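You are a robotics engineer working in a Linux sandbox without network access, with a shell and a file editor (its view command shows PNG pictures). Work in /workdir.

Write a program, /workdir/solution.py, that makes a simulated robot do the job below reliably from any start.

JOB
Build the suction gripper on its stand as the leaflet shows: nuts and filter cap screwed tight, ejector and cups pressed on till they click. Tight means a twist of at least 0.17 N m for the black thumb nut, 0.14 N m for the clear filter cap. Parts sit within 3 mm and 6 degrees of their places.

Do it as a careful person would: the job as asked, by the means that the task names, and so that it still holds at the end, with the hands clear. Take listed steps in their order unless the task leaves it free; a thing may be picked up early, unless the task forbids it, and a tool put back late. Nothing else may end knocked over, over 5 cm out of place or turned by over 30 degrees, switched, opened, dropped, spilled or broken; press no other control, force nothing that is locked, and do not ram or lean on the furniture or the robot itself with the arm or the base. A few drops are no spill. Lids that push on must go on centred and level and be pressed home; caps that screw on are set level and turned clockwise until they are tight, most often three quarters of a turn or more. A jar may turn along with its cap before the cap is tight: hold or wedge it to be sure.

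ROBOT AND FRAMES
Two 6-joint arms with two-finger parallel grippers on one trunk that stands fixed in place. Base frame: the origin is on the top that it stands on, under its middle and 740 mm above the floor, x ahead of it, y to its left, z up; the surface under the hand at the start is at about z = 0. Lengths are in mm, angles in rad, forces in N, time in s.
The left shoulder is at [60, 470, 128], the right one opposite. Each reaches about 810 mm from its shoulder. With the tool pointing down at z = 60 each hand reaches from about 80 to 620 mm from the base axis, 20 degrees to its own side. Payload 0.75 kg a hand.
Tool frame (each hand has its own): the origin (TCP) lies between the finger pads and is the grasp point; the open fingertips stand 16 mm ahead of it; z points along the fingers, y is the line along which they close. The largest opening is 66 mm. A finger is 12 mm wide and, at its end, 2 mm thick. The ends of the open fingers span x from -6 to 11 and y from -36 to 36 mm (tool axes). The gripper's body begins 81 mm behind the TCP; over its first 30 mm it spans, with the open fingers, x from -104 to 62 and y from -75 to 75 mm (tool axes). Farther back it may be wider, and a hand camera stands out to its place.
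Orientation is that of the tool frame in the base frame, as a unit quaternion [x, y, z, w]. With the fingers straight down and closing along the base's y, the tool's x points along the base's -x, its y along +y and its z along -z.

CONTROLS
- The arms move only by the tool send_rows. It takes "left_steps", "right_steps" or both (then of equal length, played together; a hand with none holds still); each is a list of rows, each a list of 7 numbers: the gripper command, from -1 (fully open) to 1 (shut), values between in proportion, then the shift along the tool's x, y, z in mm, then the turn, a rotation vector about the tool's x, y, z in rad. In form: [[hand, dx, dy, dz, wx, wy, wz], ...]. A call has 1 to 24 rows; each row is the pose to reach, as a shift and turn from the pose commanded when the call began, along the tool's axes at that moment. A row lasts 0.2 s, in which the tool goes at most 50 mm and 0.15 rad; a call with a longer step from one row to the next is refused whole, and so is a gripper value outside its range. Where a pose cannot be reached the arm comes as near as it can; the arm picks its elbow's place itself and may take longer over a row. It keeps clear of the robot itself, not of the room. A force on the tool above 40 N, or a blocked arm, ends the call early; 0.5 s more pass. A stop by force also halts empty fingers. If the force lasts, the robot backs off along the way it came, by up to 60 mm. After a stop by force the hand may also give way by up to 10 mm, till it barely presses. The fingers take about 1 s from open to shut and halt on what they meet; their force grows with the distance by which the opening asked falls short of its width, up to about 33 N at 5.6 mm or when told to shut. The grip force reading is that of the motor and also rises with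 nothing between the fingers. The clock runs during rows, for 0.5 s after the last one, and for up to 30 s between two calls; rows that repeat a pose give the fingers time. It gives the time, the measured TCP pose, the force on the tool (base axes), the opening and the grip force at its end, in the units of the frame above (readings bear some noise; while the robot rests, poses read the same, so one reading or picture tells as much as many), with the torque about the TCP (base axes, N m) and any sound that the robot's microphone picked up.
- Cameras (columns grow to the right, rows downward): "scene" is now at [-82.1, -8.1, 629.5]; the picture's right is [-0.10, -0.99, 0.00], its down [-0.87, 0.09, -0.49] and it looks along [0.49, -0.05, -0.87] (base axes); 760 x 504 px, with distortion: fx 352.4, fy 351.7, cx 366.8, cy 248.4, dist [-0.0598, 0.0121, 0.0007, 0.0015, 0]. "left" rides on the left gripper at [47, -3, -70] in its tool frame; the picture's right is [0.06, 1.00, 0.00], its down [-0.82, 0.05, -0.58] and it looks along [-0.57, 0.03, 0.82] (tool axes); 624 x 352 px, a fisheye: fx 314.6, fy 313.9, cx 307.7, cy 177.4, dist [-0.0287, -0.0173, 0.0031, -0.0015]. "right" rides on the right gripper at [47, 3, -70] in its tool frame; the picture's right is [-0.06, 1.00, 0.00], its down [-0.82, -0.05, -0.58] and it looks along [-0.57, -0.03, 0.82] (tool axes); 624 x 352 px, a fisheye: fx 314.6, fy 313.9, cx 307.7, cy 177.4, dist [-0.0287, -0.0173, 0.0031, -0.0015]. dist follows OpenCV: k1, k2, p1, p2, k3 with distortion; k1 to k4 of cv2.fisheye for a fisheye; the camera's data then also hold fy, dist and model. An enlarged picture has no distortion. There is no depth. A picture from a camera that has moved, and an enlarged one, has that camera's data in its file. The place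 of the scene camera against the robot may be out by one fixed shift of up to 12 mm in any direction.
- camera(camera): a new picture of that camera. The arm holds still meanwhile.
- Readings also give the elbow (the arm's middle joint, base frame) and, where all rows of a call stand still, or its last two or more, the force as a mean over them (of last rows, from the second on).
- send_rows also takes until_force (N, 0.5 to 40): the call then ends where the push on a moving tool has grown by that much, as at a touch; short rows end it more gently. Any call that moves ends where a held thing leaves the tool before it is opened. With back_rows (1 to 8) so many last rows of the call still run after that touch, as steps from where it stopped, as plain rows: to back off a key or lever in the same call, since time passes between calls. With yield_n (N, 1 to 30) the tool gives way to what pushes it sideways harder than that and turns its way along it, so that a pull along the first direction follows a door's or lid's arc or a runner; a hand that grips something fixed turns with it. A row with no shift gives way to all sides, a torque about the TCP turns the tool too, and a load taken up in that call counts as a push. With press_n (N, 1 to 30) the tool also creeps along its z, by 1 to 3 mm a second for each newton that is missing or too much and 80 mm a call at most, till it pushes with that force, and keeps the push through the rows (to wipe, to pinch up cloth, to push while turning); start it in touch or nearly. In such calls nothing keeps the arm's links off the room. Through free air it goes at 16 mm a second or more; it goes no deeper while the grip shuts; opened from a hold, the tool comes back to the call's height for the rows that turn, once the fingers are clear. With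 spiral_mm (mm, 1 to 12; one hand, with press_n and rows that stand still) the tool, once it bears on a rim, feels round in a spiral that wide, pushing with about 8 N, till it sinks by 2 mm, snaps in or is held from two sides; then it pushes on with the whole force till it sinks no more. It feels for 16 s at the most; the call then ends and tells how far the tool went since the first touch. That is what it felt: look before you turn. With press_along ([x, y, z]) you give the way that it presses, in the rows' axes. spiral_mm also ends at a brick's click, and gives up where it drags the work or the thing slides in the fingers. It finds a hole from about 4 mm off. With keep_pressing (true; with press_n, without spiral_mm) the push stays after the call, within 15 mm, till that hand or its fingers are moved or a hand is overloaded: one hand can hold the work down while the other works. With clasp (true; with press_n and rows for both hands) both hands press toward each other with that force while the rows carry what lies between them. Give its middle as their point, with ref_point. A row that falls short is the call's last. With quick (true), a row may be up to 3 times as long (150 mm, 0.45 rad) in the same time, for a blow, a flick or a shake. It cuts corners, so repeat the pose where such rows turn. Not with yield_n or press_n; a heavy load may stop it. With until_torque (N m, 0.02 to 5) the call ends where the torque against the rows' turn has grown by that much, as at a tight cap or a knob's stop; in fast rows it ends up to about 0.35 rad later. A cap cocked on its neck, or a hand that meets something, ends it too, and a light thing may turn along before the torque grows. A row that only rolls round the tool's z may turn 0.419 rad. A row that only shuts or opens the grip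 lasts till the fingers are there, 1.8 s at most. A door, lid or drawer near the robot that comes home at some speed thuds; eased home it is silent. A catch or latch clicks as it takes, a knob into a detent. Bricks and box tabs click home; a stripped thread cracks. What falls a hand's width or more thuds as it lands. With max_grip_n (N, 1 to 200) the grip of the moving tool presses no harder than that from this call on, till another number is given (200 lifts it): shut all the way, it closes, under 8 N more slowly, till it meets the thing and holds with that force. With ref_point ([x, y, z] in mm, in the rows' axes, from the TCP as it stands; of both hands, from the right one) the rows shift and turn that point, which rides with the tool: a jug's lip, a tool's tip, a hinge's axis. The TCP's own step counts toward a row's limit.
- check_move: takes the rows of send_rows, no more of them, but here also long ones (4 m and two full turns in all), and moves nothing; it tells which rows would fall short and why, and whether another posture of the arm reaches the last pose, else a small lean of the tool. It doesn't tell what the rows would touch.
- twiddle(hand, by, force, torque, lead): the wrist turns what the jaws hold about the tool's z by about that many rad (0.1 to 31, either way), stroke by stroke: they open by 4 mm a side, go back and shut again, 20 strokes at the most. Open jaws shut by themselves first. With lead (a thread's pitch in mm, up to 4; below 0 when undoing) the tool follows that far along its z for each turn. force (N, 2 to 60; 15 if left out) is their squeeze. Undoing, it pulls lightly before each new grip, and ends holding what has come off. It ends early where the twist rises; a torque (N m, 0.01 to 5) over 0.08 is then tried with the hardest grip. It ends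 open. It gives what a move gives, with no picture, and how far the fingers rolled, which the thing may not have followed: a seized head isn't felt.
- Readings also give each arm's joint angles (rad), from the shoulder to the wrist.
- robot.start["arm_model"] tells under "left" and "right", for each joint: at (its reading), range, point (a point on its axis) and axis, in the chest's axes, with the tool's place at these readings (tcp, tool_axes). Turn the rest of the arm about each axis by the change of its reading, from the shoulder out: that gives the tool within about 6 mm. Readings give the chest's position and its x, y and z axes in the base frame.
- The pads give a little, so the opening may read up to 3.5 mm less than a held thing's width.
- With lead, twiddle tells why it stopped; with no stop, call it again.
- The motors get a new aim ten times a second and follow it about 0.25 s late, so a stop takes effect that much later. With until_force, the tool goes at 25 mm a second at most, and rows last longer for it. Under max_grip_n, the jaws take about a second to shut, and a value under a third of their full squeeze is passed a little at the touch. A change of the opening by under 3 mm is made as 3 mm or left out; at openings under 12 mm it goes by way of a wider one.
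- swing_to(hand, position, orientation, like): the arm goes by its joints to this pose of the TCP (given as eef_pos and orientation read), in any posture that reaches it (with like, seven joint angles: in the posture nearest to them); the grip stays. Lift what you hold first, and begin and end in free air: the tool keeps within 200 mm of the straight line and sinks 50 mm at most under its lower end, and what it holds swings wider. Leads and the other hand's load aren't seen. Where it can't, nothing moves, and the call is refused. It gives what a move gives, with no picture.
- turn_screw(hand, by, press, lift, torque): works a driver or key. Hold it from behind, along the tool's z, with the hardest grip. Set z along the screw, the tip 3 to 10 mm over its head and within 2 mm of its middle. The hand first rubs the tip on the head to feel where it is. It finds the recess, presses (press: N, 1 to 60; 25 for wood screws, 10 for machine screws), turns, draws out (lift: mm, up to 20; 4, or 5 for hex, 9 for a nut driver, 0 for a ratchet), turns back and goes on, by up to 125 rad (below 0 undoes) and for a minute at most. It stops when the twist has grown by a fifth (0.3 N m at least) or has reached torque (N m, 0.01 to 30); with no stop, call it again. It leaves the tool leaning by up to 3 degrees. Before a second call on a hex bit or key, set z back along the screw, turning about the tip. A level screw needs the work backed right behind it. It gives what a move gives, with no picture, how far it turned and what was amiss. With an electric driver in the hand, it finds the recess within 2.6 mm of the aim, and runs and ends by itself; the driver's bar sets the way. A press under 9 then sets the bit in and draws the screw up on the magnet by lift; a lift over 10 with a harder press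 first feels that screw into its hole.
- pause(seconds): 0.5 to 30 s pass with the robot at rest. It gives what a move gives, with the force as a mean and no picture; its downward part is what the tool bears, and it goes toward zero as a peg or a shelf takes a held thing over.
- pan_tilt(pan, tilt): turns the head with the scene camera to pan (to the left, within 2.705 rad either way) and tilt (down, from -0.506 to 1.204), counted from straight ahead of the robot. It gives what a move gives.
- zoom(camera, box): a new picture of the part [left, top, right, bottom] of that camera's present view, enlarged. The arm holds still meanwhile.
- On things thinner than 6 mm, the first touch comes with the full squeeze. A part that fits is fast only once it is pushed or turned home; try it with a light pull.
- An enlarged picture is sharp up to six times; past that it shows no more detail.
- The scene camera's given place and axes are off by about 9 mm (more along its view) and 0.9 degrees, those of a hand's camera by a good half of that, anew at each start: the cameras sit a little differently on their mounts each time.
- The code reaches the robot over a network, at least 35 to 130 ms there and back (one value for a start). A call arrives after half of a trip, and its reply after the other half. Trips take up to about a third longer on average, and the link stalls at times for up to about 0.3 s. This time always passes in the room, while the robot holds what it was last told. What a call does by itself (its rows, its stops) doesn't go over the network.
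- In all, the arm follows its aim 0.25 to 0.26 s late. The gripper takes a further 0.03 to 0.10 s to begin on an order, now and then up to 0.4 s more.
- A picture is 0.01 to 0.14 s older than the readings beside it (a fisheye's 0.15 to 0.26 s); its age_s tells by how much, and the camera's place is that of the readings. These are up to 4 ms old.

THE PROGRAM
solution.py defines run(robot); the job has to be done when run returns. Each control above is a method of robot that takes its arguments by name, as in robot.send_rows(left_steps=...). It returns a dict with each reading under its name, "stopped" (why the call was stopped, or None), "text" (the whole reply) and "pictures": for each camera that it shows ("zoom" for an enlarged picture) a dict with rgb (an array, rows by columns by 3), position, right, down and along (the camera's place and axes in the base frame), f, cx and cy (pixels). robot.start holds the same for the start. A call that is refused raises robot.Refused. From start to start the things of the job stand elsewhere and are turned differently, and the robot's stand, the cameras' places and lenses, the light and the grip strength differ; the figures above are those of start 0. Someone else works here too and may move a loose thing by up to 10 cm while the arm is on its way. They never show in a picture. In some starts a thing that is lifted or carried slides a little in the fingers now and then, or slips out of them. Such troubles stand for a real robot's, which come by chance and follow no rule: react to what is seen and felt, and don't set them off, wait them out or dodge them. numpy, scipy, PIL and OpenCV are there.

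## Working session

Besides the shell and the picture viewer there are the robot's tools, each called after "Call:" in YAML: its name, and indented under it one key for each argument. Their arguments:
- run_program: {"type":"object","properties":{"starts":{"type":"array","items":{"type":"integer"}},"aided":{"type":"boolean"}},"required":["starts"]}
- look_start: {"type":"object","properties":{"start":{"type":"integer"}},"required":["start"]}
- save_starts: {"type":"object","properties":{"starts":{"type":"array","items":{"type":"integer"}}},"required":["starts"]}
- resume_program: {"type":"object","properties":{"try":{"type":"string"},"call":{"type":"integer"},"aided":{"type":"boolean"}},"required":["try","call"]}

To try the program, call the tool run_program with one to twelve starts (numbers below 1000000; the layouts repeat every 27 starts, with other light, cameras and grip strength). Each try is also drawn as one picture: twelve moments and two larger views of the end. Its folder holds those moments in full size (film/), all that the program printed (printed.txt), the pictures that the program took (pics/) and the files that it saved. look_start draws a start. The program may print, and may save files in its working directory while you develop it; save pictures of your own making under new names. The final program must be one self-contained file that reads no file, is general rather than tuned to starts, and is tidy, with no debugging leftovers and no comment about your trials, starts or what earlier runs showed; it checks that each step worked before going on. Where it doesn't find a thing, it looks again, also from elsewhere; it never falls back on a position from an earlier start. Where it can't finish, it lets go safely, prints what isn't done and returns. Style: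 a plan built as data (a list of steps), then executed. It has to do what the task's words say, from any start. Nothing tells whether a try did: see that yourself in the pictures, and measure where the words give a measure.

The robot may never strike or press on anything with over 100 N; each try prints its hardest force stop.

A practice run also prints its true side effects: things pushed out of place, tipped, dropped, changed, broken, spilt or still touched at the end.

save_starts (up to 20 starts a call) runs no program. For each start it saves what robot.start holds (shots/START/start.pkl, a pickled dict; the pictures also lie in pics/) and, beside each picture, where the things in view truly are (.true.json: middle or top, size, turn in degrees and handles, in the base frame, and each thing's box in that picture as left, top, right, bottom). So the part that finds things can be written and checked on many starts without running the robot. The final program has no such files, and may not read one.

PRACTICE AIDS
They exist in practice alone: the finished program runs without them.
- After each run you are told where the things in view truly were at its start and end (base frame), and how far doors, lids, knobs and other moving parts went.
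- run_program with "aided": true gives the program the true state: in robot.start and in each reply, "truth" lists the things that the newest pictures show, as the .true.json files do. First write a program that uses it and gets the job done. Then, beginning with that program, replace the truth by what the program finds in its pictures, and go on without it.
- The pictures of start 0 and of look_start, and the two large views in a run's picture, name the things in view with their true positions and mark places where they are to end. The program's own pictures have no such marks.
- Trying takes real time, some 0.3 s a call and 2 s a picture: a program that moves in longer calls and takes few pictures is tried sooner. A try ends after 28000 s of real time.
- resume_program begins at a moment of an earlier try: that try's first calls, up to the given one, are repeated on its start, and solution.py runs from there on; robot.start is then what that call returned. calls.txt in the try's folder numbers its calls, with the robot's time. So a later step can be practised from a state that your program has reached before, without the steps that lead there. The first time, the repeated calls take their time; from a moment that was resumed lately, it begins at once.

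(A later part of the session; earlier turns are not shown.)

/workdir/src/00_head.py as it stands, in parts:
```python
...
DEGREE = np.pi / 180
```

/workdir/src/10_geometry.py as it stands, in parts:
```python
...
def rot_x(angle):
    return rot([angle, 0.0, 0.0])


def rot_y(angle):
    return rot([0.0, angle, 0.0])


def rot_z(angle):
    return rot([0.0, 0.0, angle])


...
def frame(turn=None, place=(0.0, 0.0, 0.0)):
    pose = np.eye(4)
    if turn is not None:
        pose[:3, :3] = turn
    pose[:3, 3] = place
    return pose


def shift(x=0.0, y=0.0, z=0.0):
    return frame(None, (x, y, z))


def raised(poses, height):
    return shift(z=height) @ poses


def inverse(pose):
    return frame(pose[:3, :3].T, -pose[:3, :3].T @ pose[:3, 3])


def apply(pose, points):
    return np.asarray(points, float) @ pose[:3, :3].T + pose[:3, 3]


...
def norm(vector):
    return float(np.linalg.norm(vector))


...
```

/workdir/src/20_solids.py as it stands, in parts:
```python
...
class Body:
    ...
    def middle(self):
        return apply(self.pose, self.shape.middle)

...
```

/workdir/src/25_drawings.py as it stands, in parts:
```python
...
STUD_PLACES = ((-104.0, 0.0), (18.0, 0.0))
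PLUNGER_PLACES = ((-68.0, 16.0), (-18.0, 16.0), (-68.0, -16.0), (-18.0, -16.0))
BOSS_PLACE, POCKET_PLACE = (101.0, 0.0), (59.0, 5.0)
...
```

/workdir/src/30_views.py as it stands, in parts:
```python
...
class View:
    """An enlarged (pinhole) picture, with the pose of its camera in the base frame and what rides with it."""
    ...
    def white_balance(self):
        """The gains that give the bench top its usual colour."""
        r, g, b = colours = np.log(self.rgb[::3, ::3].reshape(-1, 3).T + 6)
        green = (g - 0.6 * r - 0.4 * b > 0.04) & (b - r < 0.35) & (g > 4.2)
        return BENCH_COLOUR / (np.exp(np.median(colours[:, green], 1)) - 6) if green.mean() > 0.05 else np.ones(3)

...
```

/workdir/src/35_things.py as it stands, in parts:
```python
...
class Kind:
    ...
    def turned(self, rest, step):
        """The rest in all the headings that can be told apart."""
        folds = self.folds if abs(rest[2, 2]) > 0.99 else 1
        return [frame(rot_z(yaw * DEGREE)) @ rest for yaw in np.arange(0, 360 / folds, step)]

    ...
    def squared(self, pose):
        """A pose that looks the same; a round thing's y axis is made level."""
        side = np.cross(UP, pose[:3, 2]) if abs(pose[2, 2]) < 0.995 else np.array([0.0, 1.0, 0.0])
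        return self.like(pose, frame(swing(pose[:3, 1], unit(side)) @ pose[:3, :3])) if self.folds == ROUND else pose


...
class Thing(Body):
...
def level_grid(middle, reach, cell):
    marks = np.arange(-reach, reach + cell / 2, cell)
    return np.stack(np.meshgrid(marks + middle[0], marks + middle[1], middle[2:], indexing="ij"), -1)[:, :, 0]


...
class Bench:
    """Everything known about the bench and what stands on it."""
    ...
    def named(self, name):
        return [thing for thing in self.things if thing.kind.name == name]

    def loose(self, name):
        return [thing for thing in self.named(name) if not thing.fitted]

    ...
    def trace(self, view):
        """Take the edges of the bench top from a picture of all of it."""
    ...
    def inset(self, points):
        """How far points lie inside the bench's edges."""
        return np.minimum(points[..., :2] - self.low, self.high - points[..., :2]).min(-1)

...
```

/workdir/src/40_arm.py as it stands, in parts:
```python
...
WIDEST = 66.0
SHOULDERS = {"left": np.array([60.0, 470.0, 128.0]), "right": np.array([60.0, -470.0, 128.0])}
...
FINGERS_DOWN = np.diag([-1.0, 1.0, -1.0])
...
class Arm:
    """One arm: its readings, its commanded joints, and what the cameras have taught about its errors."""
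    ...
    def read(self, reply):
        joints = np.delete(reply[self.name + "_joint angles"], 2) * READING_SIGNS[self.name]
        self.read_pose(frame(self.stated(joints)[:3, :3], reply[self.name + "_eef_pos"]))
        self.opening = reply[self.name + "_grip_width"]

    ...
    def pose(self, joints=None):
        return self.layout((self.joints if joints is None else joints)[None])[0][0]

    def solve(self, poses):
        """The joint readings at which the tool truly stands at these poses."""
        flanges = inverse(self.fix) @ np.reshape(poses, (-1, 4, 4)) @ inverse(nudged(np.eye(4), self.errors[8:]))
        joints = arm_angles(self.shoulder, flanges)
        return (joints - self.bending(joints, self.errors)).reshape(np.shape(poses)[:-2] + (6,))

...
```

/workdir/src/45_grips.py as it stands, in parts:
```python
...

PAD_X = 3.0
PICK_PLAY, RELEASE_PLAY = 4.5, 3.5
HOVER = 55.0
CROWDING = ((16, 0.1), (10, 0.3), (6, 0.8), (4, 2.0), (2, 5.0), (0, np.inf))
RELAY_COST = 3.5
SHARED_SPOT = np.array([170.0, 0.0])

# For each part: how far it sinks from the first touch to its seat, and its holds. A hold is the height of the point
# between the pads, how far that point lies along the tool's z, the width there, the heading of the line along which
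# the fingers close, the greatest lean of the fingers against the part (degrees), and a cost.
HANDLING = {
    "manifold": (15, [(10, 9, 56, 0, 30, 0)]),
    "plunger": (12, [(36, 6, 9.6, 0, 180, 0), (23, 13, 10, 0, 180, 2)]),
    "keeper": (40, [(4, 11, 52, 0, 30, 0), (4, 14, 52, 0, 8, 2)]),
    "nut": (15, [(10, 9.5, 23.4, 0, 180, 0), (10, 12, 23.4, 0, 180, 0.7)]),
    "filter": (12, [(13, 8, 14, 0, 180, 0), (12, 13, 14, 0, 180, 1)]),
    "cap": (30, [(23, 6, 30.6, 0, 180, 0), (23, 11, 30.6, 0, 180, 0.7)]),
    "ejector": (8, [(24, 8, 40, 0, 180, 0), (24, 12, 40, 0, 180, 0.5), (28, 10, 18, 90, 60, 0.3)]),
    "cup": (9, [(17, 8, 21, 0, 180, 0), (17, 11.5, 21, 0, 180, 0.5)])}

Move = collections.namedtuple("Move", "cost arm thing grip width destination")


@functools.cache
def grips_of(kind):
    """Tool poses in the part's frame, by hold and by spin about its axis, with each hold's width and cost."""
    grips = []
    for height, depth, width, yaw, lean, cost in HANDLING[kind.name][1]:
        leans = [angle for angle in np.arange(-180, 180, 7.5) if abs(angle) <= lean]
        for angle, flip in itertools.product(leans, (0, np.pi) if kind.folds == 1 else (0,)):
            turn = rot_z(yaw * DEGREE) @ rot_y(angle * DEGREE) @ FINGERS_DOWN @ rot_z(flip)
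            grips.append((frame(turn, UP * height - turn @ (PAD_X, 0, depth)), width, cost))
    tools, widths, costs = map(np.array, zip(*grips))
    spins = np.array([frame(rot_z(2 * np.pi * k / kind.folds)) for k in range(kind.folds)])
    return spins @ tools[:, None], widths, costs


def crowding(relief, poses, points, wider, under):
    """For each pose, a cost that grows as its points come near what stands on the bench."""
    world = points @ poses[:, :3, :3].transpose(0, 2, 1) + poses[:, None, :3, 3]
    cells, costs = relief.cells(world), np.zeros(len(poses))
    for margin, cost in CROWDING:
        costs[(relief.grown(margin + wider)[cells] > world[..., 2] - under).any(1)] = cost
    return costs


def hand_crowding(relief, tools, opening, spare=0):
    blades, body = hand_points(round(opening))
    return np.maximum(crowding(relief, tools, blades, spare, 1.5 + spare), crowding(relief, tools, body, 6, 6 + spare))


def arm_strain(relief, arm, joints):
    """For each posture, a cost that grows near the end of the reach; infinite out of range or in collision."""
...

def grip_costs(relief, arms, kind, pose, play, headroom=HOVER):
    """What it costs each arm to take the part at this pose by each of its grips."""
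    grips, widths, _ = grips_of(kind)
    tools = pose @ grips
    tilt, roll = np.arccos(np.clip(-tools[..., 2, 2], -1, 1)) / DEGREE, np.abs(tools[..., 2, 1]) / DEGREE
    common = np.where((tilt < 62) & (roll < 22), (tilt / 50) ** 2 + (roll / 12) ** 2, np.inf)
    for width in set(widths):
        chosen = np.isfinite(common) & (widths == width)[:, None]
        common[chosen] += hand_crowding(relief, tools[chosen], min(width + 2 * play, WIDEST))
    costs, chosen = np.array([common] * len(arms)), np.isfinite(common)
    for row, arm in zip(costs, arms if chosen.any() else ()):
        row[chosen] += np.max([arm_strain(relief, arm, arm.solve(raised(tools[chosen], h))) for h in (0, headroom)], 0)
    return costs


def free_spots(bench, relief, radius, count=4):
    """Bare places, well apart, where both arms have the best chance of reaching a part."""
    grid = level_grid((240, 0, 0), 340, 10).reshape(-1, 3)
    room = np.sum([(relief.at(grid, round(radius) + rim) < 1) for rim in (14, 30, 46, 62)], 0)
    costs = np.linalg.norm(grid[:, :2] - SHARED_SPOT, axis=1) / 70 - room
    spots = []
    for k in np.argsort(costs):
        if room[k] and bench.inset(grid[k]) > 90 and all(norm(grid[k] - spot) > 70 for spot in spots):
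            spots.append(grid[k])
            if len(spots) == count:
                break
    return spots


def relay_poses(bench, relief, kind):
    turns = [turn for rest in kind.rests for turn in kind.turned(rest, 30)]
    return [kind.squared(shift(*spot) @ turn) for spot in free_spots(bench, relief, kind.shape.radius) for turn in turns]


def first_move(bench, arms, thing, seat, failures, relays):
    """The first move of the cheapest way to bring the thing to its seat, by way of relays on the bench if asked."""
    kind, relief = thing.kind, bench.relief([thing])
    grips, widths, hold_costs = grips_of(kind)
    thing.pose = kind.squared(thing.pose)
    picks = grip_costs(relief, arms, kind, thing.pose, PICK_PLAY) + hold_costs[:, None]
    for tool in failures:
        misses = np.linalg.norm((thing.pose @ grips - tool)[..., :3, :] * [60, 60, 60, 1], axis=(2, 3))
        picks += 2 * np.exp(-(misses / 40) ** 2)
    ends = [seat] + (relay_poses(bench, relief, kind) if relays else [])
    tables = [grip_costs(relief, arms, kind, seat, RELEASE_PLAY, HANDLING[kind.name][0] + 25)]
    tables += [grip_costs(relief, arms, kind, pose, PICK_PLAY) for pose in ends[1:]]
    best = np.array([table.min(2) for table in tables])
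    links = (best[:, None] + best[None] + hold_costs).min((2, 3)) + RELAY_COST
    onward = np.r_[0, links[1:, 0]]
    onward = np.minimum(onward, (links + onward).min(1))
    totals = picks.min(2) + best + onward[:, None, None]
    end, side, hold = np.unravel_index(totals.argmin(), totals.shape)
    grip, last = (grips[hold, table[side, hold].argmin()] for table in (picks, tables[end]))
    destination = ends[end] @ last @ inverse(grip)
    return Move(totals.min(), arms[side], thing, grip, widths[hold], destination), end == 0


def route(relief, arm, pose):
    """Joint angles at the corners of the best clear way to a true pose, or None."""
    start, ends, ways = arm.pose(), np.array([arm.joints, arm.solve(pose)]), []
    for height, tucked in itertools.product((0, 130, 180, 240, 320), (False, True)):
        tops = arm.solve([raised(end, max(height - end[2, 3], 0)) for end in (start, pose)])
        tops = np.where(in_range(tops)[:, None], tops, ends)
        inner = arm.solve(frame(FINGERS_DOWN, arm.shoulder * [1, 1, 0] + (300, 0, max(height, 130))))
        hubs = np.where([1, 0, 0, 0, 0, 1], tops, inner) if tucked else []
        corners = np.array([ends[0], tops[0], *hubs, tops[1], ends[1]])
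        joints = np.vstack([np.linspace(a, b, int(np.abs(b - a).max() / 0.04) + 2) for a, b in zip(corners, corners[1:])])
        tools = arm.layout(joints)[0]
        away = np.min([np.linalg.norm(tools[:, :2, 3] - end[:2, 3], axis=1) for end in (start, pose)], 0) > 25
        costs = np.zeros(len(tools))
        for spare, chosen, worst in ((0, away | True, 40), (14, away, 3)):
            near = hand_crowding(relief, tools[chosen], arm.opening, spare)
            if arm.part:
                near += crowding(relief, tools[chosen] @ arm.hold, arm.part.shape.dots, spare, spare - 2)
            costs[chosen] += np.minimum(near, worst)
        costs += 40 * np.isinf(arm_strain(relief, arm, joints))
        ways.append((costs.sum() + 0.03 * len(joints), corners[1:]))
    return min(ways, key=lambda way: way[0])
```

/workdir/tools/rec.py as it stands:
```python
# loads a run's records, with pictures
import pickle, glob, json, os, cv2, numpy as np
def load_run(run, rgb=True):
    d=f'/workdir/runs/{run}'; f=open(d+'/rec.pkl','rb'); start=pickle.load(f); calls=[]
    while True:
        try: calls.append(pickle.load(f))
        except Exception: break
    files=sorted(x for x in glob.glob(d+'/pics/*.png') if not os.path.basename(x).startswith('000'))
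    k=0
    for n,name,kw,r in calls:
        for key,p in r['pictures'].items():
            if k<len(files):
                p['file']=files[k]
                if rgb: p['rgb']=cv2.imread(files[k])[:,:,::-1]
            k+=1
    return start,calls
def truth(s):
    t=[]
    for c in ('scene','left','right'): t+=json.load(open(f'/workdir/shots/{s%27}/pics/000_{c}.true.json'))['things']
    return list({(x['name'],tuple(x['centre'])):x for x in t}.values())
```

View /tmp/a.png

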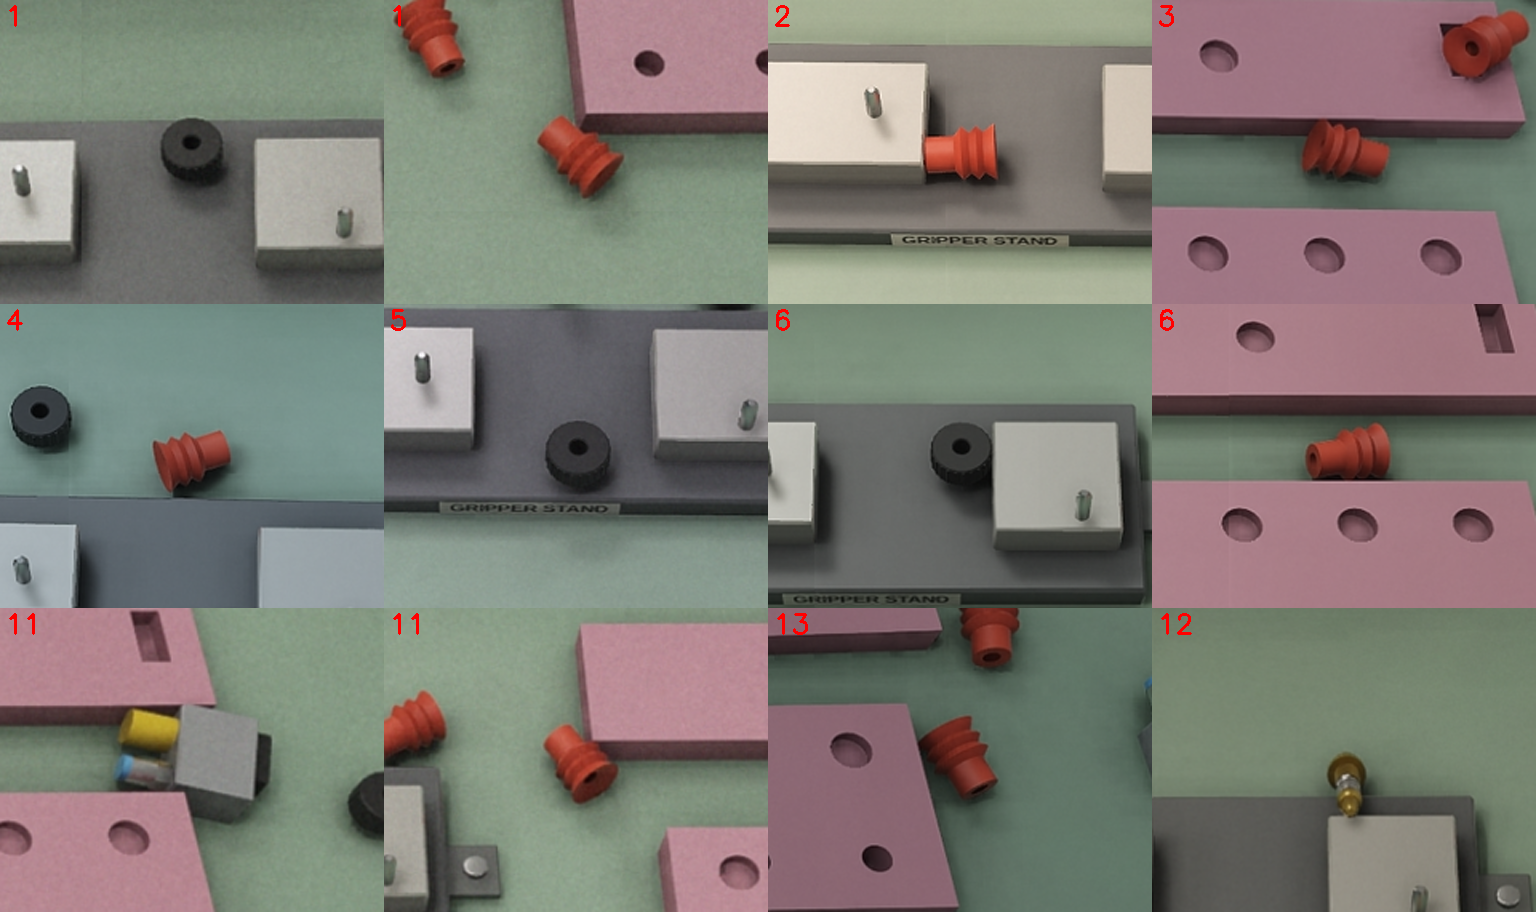

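```bash
cd /workdir; python3 - <<'E'
p='src/45_grips.py'; s=open(p).read()
old=s[s.index('PAD_X = 3.0'):s.index('def crowding(')]
new='''PAD_X = 3.0
HOVER = 55.0
PLAYS = ((7.0, 0.0), (4.5, 0.2), (2.5, 1.8))
CROWDING = ((16, 0.1), (10, 0.3), (6, 0.8), (4, 2.0), (2, 5.0), (0, np.inf))
RELAY_COST = 3.5
SHARED_SPOT = np.array([170.0, 0.0])

# A hold: the point between the pads, how far it lies along the tool's z, the part's width there, the turn that lays
# the part's y along the line on which the fingers close, their greatest lean about that line (degrees), and a cost.
Hold = collections.namedtuple("Hold", "point depth width turn lean cost")
ACROSS, FLAT, ENDS = np.eye(3), rot_z(np.pi / 2), rot_x(np.pi / 2)
HOLDS = {
    "manifold": [Hold((0, 0, 10), 9, 56, ACROSS, 30, 0), *[Hold((x, 0, 10), 9, 56, ACROSS, 15, 4) for x in (-22, 22)]],
    "plunger": [Hold((0, 0, 36), 6, 9.6, ACROSS, 180, 0), Hold((0, 0, 23), 13, 10, ACROSS, 180, 2),
                Hold((0, 0, 47), 10, 10, ACROSS, 30, 2), Hold((0, 0, 27.5), 13.5, 55, ENDS, 0, 6)],
    "keeper": [Hold((0, 0, 4), 11, 52, ACROSS, 30, 0), Hold((0, 0, 4), 14, 52, ACROSS, 8, 2)],
    "nut": [Hold((0, 0, 10), 9.5, 23.4, ACROSS, 180, 0), Hold((0, 0, 10.5), 13, 23.4, ACROSS, 180, 0.9),
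            Hold((0, 0, 7.5), 9, 15, ENDS, 0, 1)],
    "filter": [Hold((0, 0, 13), 8, 14, ACROSS, 180, 0), Hold((0, 0, 13), 13, 14, ACROSS, 180, 1),
               Hold((0, 0, 11), 12, 22, ENDS, 0, 2)],
    "cap": [Hold((0, 0, 23), 6, 30.6, ACROSS, 180, 0), Hold((0, 0, 24), 12, 30.6, ACROSS, 180, 0.8),
            Hold((0, 0, 18), 6, 36, ENDS, 0, 2)],
    "ejector": [Hold((0, 0, 24), 8, 40, ACROSS, 180, 0), Hold((0, 0, 24), 12, 40, ACROSS, 180, 0.5),
                Hold((0, 0, 28), 10, 18, FLAT, 180, 0.3), Hold((0, 7, 28), 11, 56, ENDS, 180, 3)],
    "cup": [Hold((0, 0, 17), 8, 21, ACROSS, 180, 0), Hold((0, 0, 17), 12, 21, ACROSS, 180, 0.6),
            Hold((0, 0, 4), 11, 14, ACROSS, 180, 2.5), Hold((0, 0, 13.5), 10, 27, ENDS, 0, 2)]}

Move = collections.namedtuple("Move", "cost arm thing grip width destination final")


@functools.cache
def grips_of(kind):
    """Tool poses in the part's frame, by hold and by spin about its axis, with each hold's width and cost."""
    grips = []
    for hold in HOLDS[kind.name]:
        leans = [angle for angle in np.arange(-180, 180, 7.5) if abs(angle) <= hold.lean]
        for angle, flip in itertools.product(leans, (0, np.pi) if kind.folds == 1 or not hold.lean else (0,)):
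            turn = hold.turn @ rot_y(angle * DEGREE) @ FINGERS_DOWN @ rot_z(flip)
            grips.append((frame(turn, hold.point - turn @ (PAD_X, 0, hold.depth)), hold.width, hold.cost))
    tools, widths, costs = map(np.array, zip(*grips))
    spins = np.array([frame(rot_z(2 * np.pi * k / kind.folds)) for k in range(kind.folds)])
    return spins @ tools[:, None], widths, costs


'''
s=s.replace(old,new)
old=s[s.index('def grip_costs('):s.index('def free_spots(')]
new='''def opening_costs(relief, tools, width, plays=PLAYS):
    """For each play between the open fingers and the part, what it costs to have the hand at these poses."""
    return np.array([hand_crowding(relief, tools, min(width + 2 * play, WIDEST)) + cost for play, cost in plays])


def best_opening(relief, tool, width):
    return min(width + 2 * PLAYS[opening_costs(relief, tool[None], width).argmin()][0], WIDEST)


def grip_costs(relief, arms, kind, pose, plays=PLAYS[1:], headroom=HOVER):
    """What it costs each arm to take the part at this pose by each of its grips."""
    grips, widths, _ = grips_of(kind)
    tools = pose @ grips
    tilt, roll = np.arccos(np.clip(-tools[..., 2, 2], -1, 1)) / (50 * DEGREE), np.abs(tools[..., 2, 1]) / DEGREE
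    common = np.where((tilt < 1.25) & (roll < 22), 0.6 * tilt ** 2 + tilt ** 4 + (roll / 12) ** 2, np.inf)
    for width in set(widths):
        chosen = np.isfinite(common) & (widths == width)[:, None]
        common[chosen] += opening_costs(relief, tools[chosen], width, plays).min(0)
    costs, chosen = np.array([common] * len(arms)), np.isfinite(common)
    for row, arm in zip(costs, arms if chosen.any() else ()):
        row[chosen] += np.max([arm_strain(relief, arm, arm.solve(raised(tools[chosen], h))) for h in (0, headroom)], 0)
    return costs


'''
s=s.replace(old,new)
old=s[s.index('def free_spots('):s.index('def route(')]
new='''def relay_poses(bench, relief, kind):
    """Ways to set a part down on bare places, well apart, where both arms have the best chance of reaching it."""
    grid = level_grid((240, 0, 0), 340, 10).reshape(-1, 3)
    room = np.sum([relief.at(grid, round(kind.shape.radius) + rim) < 1 for rim in (14, 30, 46, 62)], 0)
    spots = []
    for k in np.argsort(np.linalg.norm(grid[:, :2] - SHARED_SPOT, axis=1) / 70 - room):
        if len(spots) < 3 and room[k] and bench.inset(grid[k]) > 90 and all(norm(grid[k] - s) > 80 for s in spots):
            spots.append(grid[k])
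    turns = [turn for rest in kind.rests for turn in kind.turned(rest, 45)]
    return [kind.squared(shift(*spot) @ turn) for spot in spots for turn in turns]


def first_move(bench, arms, thing, seat, failures, direct=True, relays=False):
    """The first move of the cheapest way to bring the thing to its seat: at once, or by way of relays on the bench."""
    kind, relief = thing.kind, bench.relief([thing])
    grips, widths, hold_costs = grips_of(kind)
    thing.pose = kind.squared(thing.pose)
    picks = grip_costs(relief, arms, kind, thing.pose) + hold_costs[:, None]
    for tool in failures:
        misses = np.linalg.norm((thing.pose @ grips - tool)[..., :3, :] * [60, 60, 60, 1], axis=(2, 3))
        picks += 2 * np.exp(-(misses / 40) ** 2)
    ends = [seat.pose] + (relay_poses(bench, relief, kind) if relays else [])
    tables = [grip_costs(relief, arms, kind, seat.pose, headroom=seat.depth + 25)]
    tables += [grip_costs(relief, arms, kind, pose, PLAYS[1:2]) for pose in ends[1:]]
    best = np.array([table.min(2) for table in tables])
    links = (best[:, None] + best[None] + hold_costs).min((2, 3)) + RELAY_COST
    onward = np.r_[0, links[1:, 0]]
    onward = np.minimum(onward, (links + onward).min(1))
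    if not direct:
        onward = np.r_[np.inf, np.minimum(onward[1:], 20)]
    totals = picks.min(2) + best + onward[:, None, None]
    end, side, hold = np.unravel_index(totals.argmin(), totals.shape)
    grip, last = (grips[hold, table[side, hold].argmin()] for table in (picks, tables[end]))
    return Move(totals.min(), arms[side], thing, grip, widths[hold], ends[end] @ last @ inverse(grip), end == 0)


def best_move(bench, arms, things, seat, failures):
    """The cheapest move that brings one of these things nearer to the seat; relays are tried only at need."""
    for relays in (False, True):
        moves = [first_move(bench, arms, thing, seat, failures, relays=relays) for thing in things]
        move = min(moves, key=lambda move: move.cost)
        if move.cost < RELAY_COST + 2:
            break
    return move


'''
s=s.replace(old,new)
open(p,'w').write(s)
E
cat > tools/p1.py <<'E'
# offline planner test on the surveyed layouts
exec(open('/workdir/tools/lib.py').read()); exec(open('/workdir/tools/rec.py').read())
def note(*a): pass
class Fake:
    def __init__(s,start): s.start=start
St=collections.namedtuple('St','pose depth')
SEATS=[('manifold',(0,0,0),15)]+[('plunger',(*p,8),12) for p in PLUNGER_PLACES]+[('keeper',(-43,0,23),40)]+[('nut',(*p,31),15) for p in STUD_PLACES]+[('filter',(*BOSS_PLACE,28),12),('cap',(*BOSS_PLACE,20),30),('ejector',(59,0,12),8)]+[('cup',(*p,54),9) for p in sorted(PLUNGER_PLACES)]
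tl=lambda T:np.degrees(np.arccos(np.clip(-T[2,2],-1,1)))
def desc(B,m,depth):
    a=m.arm; a.joints=a.solve(frame(FINGERS_DOWN,(380,430 if a.name=='left' else -400,250))); a.opening=best_opening(B.relief([m.thing]),m.thing.pose@m.grip,m.width)
    c1=route(B.relief(),a,raised(m.thing.pose@m.grip,HOVER))[0]; a.joints=a.solve(raised(m.thing.pose@m.grip,HOVER)); a.part,a.hold=m.thing,inverse(m.grip); a.opening=m.width
    c2=route(B.relief([m.thing]),a,raised(m.destination@m.grip,depth+25))[0]; a.part=None
    return ' %s%.1f(%d>%d w%d)'%(a.name[0].upper(),m.cost,tl(m.thing.pose@m.grip),tl(m.destination@m.grip),m.width)+('[%.0f,%.0f]'%(c1,c2) if max(c1,c2)>6 else '')
for s in map(int,sys.argv[1:]):
    st,C=load_run(f'013_start{s}',False); arms=[Arm(Fake(st),h) for h in SHOULDERS]
    p=pickle.load(open(f'/tmp/mos{s}.pkl','rb')); pose,T,o=pickle.load(open(f'/tmp/sv{s}.pkl','rb'))
    B=Bench(); v=View(p,pose); B.trace(View(p,pose,v.white_balance())); B.things=[Thing(KINDS[n],q) for n,q in T]
    base=raised(B.named('stand')[0].pose,28); t0=time.process_time(); out=[]
    for t in B.things:
        loc=np.abs(apply(inverse(base),t.skin))
        if t.kind.small and ((loc[:,0]<135)&(loc[:,1]<60)).any():
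            n,pl,d=[x for x in SEATS if x[0]==t.kind.name][0]
            m=first_move(B,arms,t,St(base@shift(*pl),d),[],False,True); out.append('clear '+t.kind.name+desc(B,m,0)+str(m.destination[:3,3].round())); t.pose=m.destination
    for name,place,depth in SEATS:
        seat=St(base@shift(*place),depth); txt=name[:4]+':'
        for k in range(4):
            m=best_move(B,arms,B.loose(name),seat,[]); d=desc(B,m,depth)
            if m.cost>1.5: txt+=d
            if not np.isfinite(m.cost): txt+=' NONE'+str(m.thing.middle.round()); m.thing.pose=seat.pose; m.thing.fitted=True; break
            m.thing.pose=m.destination
            if m.final: m.thing.fitted=True; break
        if len(txt)>5: out.append(txt)
    print(s,' | '.join(out),'%.1fs'%(time.process_time()-t0))
E
python3 tools/p1.py 0 1 2 3 4 5 > /tmp/o1 & python3 tools/p1.py 6 8 9 11 12 13 > /tmp/o2; wait; cat /tmp/o1 /tmp/o2
```

```text
0 ejec: R8.1(14>14 w40) R3.5(45>45 w40) | cup: L3.4(42>44 w21) | cup: L4.3(27>60 w21) | cup: L6.6(9>9 w21) R2.7(43>44 w21) | cup: R7.4(1>1 w21) L3.5(43>45 w21) 15.1s
1 clear cup R6.7(17>16 w21)[ 113. -140.   10.] | clear nut L4.3(0>0 w23)[170. -40.   0.] | ejec: R8.2(7>7 w40) R3.7(37>52 w40) | cup: R2.6(42>44 w21) | cup: R7.0(16>16 w21) L2.7(42>45 w21) | cup: R7.7(27>59 w14) | cup: R9.3(1>1 w27) L3.0(43>45 w21) 19.6s
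2 clear cup L6.7(1>1 w21)[ 43. 140.  10.] | ejec: R3.8(37>52 w40) | cup: L2.6(43>44 w21) | cup: R4.6(35>52 w21) | cup: R5.8(27>59 w21) | cup: R7.0(2>1 w21) L3.0(43>45 w21) 15.4s
3 ejec: R4.8(37>52 w40) | cup: R2.7(42>44 w21) | cup: L3.5(43>45 w21) | cup: R3.7(42>44 w21) | cup: R10.8(1>1 w27) R2.7(43>45 w21) 11.4s
4 clear cup R9.7(24>24 w14)[  43. -220.   10.] | ejec: R11.9(22>22 w40) L7.2(45>45 w40) | cup: R2.9(42>45 w21) | cup: R2.6(42>44 w21) | cup: R4.6(35>52 w21) 13.1s
5 clear nut R4.4(7>7 w23)[170. -80.   0.] | clear nut L4.3(0>0 w23)[180.   0.   0.] | clear plunger R4.3(0>0 w9)[170.  80.   0.] | cup: R2.6(42>44 w21) | cup: R3.7(35>52 w21) | cup: R3.4(35>52 w21) | cup: R7.0(9>9 w21) R2.9(43>45 w21) 13.8s
6 clear nut R5.1(7>7 w23)[120. -50.   0.] | ejec: R7.9(7>7 w40) R3.5(45>45 w40) | cup: R2.6(43>44 w21) | cup: R4.2(35>52 w21) | cup: R6.8(16>16 w21) R2.6(42>44 w21) | cup: R9.3(15>1 w27) L3.0(43>45 w21) 16.0s
8 clear cup R12.0(44>47 w14)[  93. -160.   10.] | ejec: R8.0(0>0 w40) R3.5(45>44 w40) | cup: R2.6(43>44 w21) | cup: L3.4(43>45 w21) | cup: L6.5(2>1 w21) R2.6(43>44 w21) | cup: R7.6(17>16 w21) L3.0(42>45 w21) 16.3s
9 clear nut L4.3(0>0 w23)[130. -30.   0.] | clear cup R6.4(2>1 w21)[  27. -140.   10.] | ejec: R5.3(29>60 w40) | cup: R2.6(42>44 w21) | cup: R3.3(43>44 w21) | cup: R4.1(42>44 w21) | cup: R6.8(2>1 w21) R2.9(43>44 w21) 14.2s
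11 clear cup R9.0(42>45 w21)[130. -60.   0.] | nut: R2.3(22>22 w23) | ejec: R15.7(15>14 w56) R3.5(45>44 w40) | cup: R6.7(9>9 w21) L2.7(43>45 w21) | cup: R8.2(24>24 w21) L2.6(42>44 w21) | cup: R9.3(1>1 w27) L3.0(43>45 w21) 20.0s
12 clear plunger L6.9(26>29 w10)[130.  -0.  -0.] | nut: R2.7(22>22 w23) | ejec: R4.5(37>52 w40) | cup: R2.7(42>45 w21) | cup: R4.3(35>52 w21) | cup: R4.8(28>60 w21) | cup: R7.3(16>16 w21) L3.0(42>44 w21) 11.8s
13 clear nut L7.4(0>0 w23)[ 92. 110.  12.] | nut: R2.7(22>22 w23) | nut: L3.0(45>44 w23) | ejec: R3.8(44>44 w40) | cup: R5.1(42>44 w21) | cup: R6.9(2>1 w21) L2.7(43>45 w21) | cup: R7.1(35>52 w21) | cup: R10.5(15>1 w27) L3.5(42>45 w21) 17.5s
```

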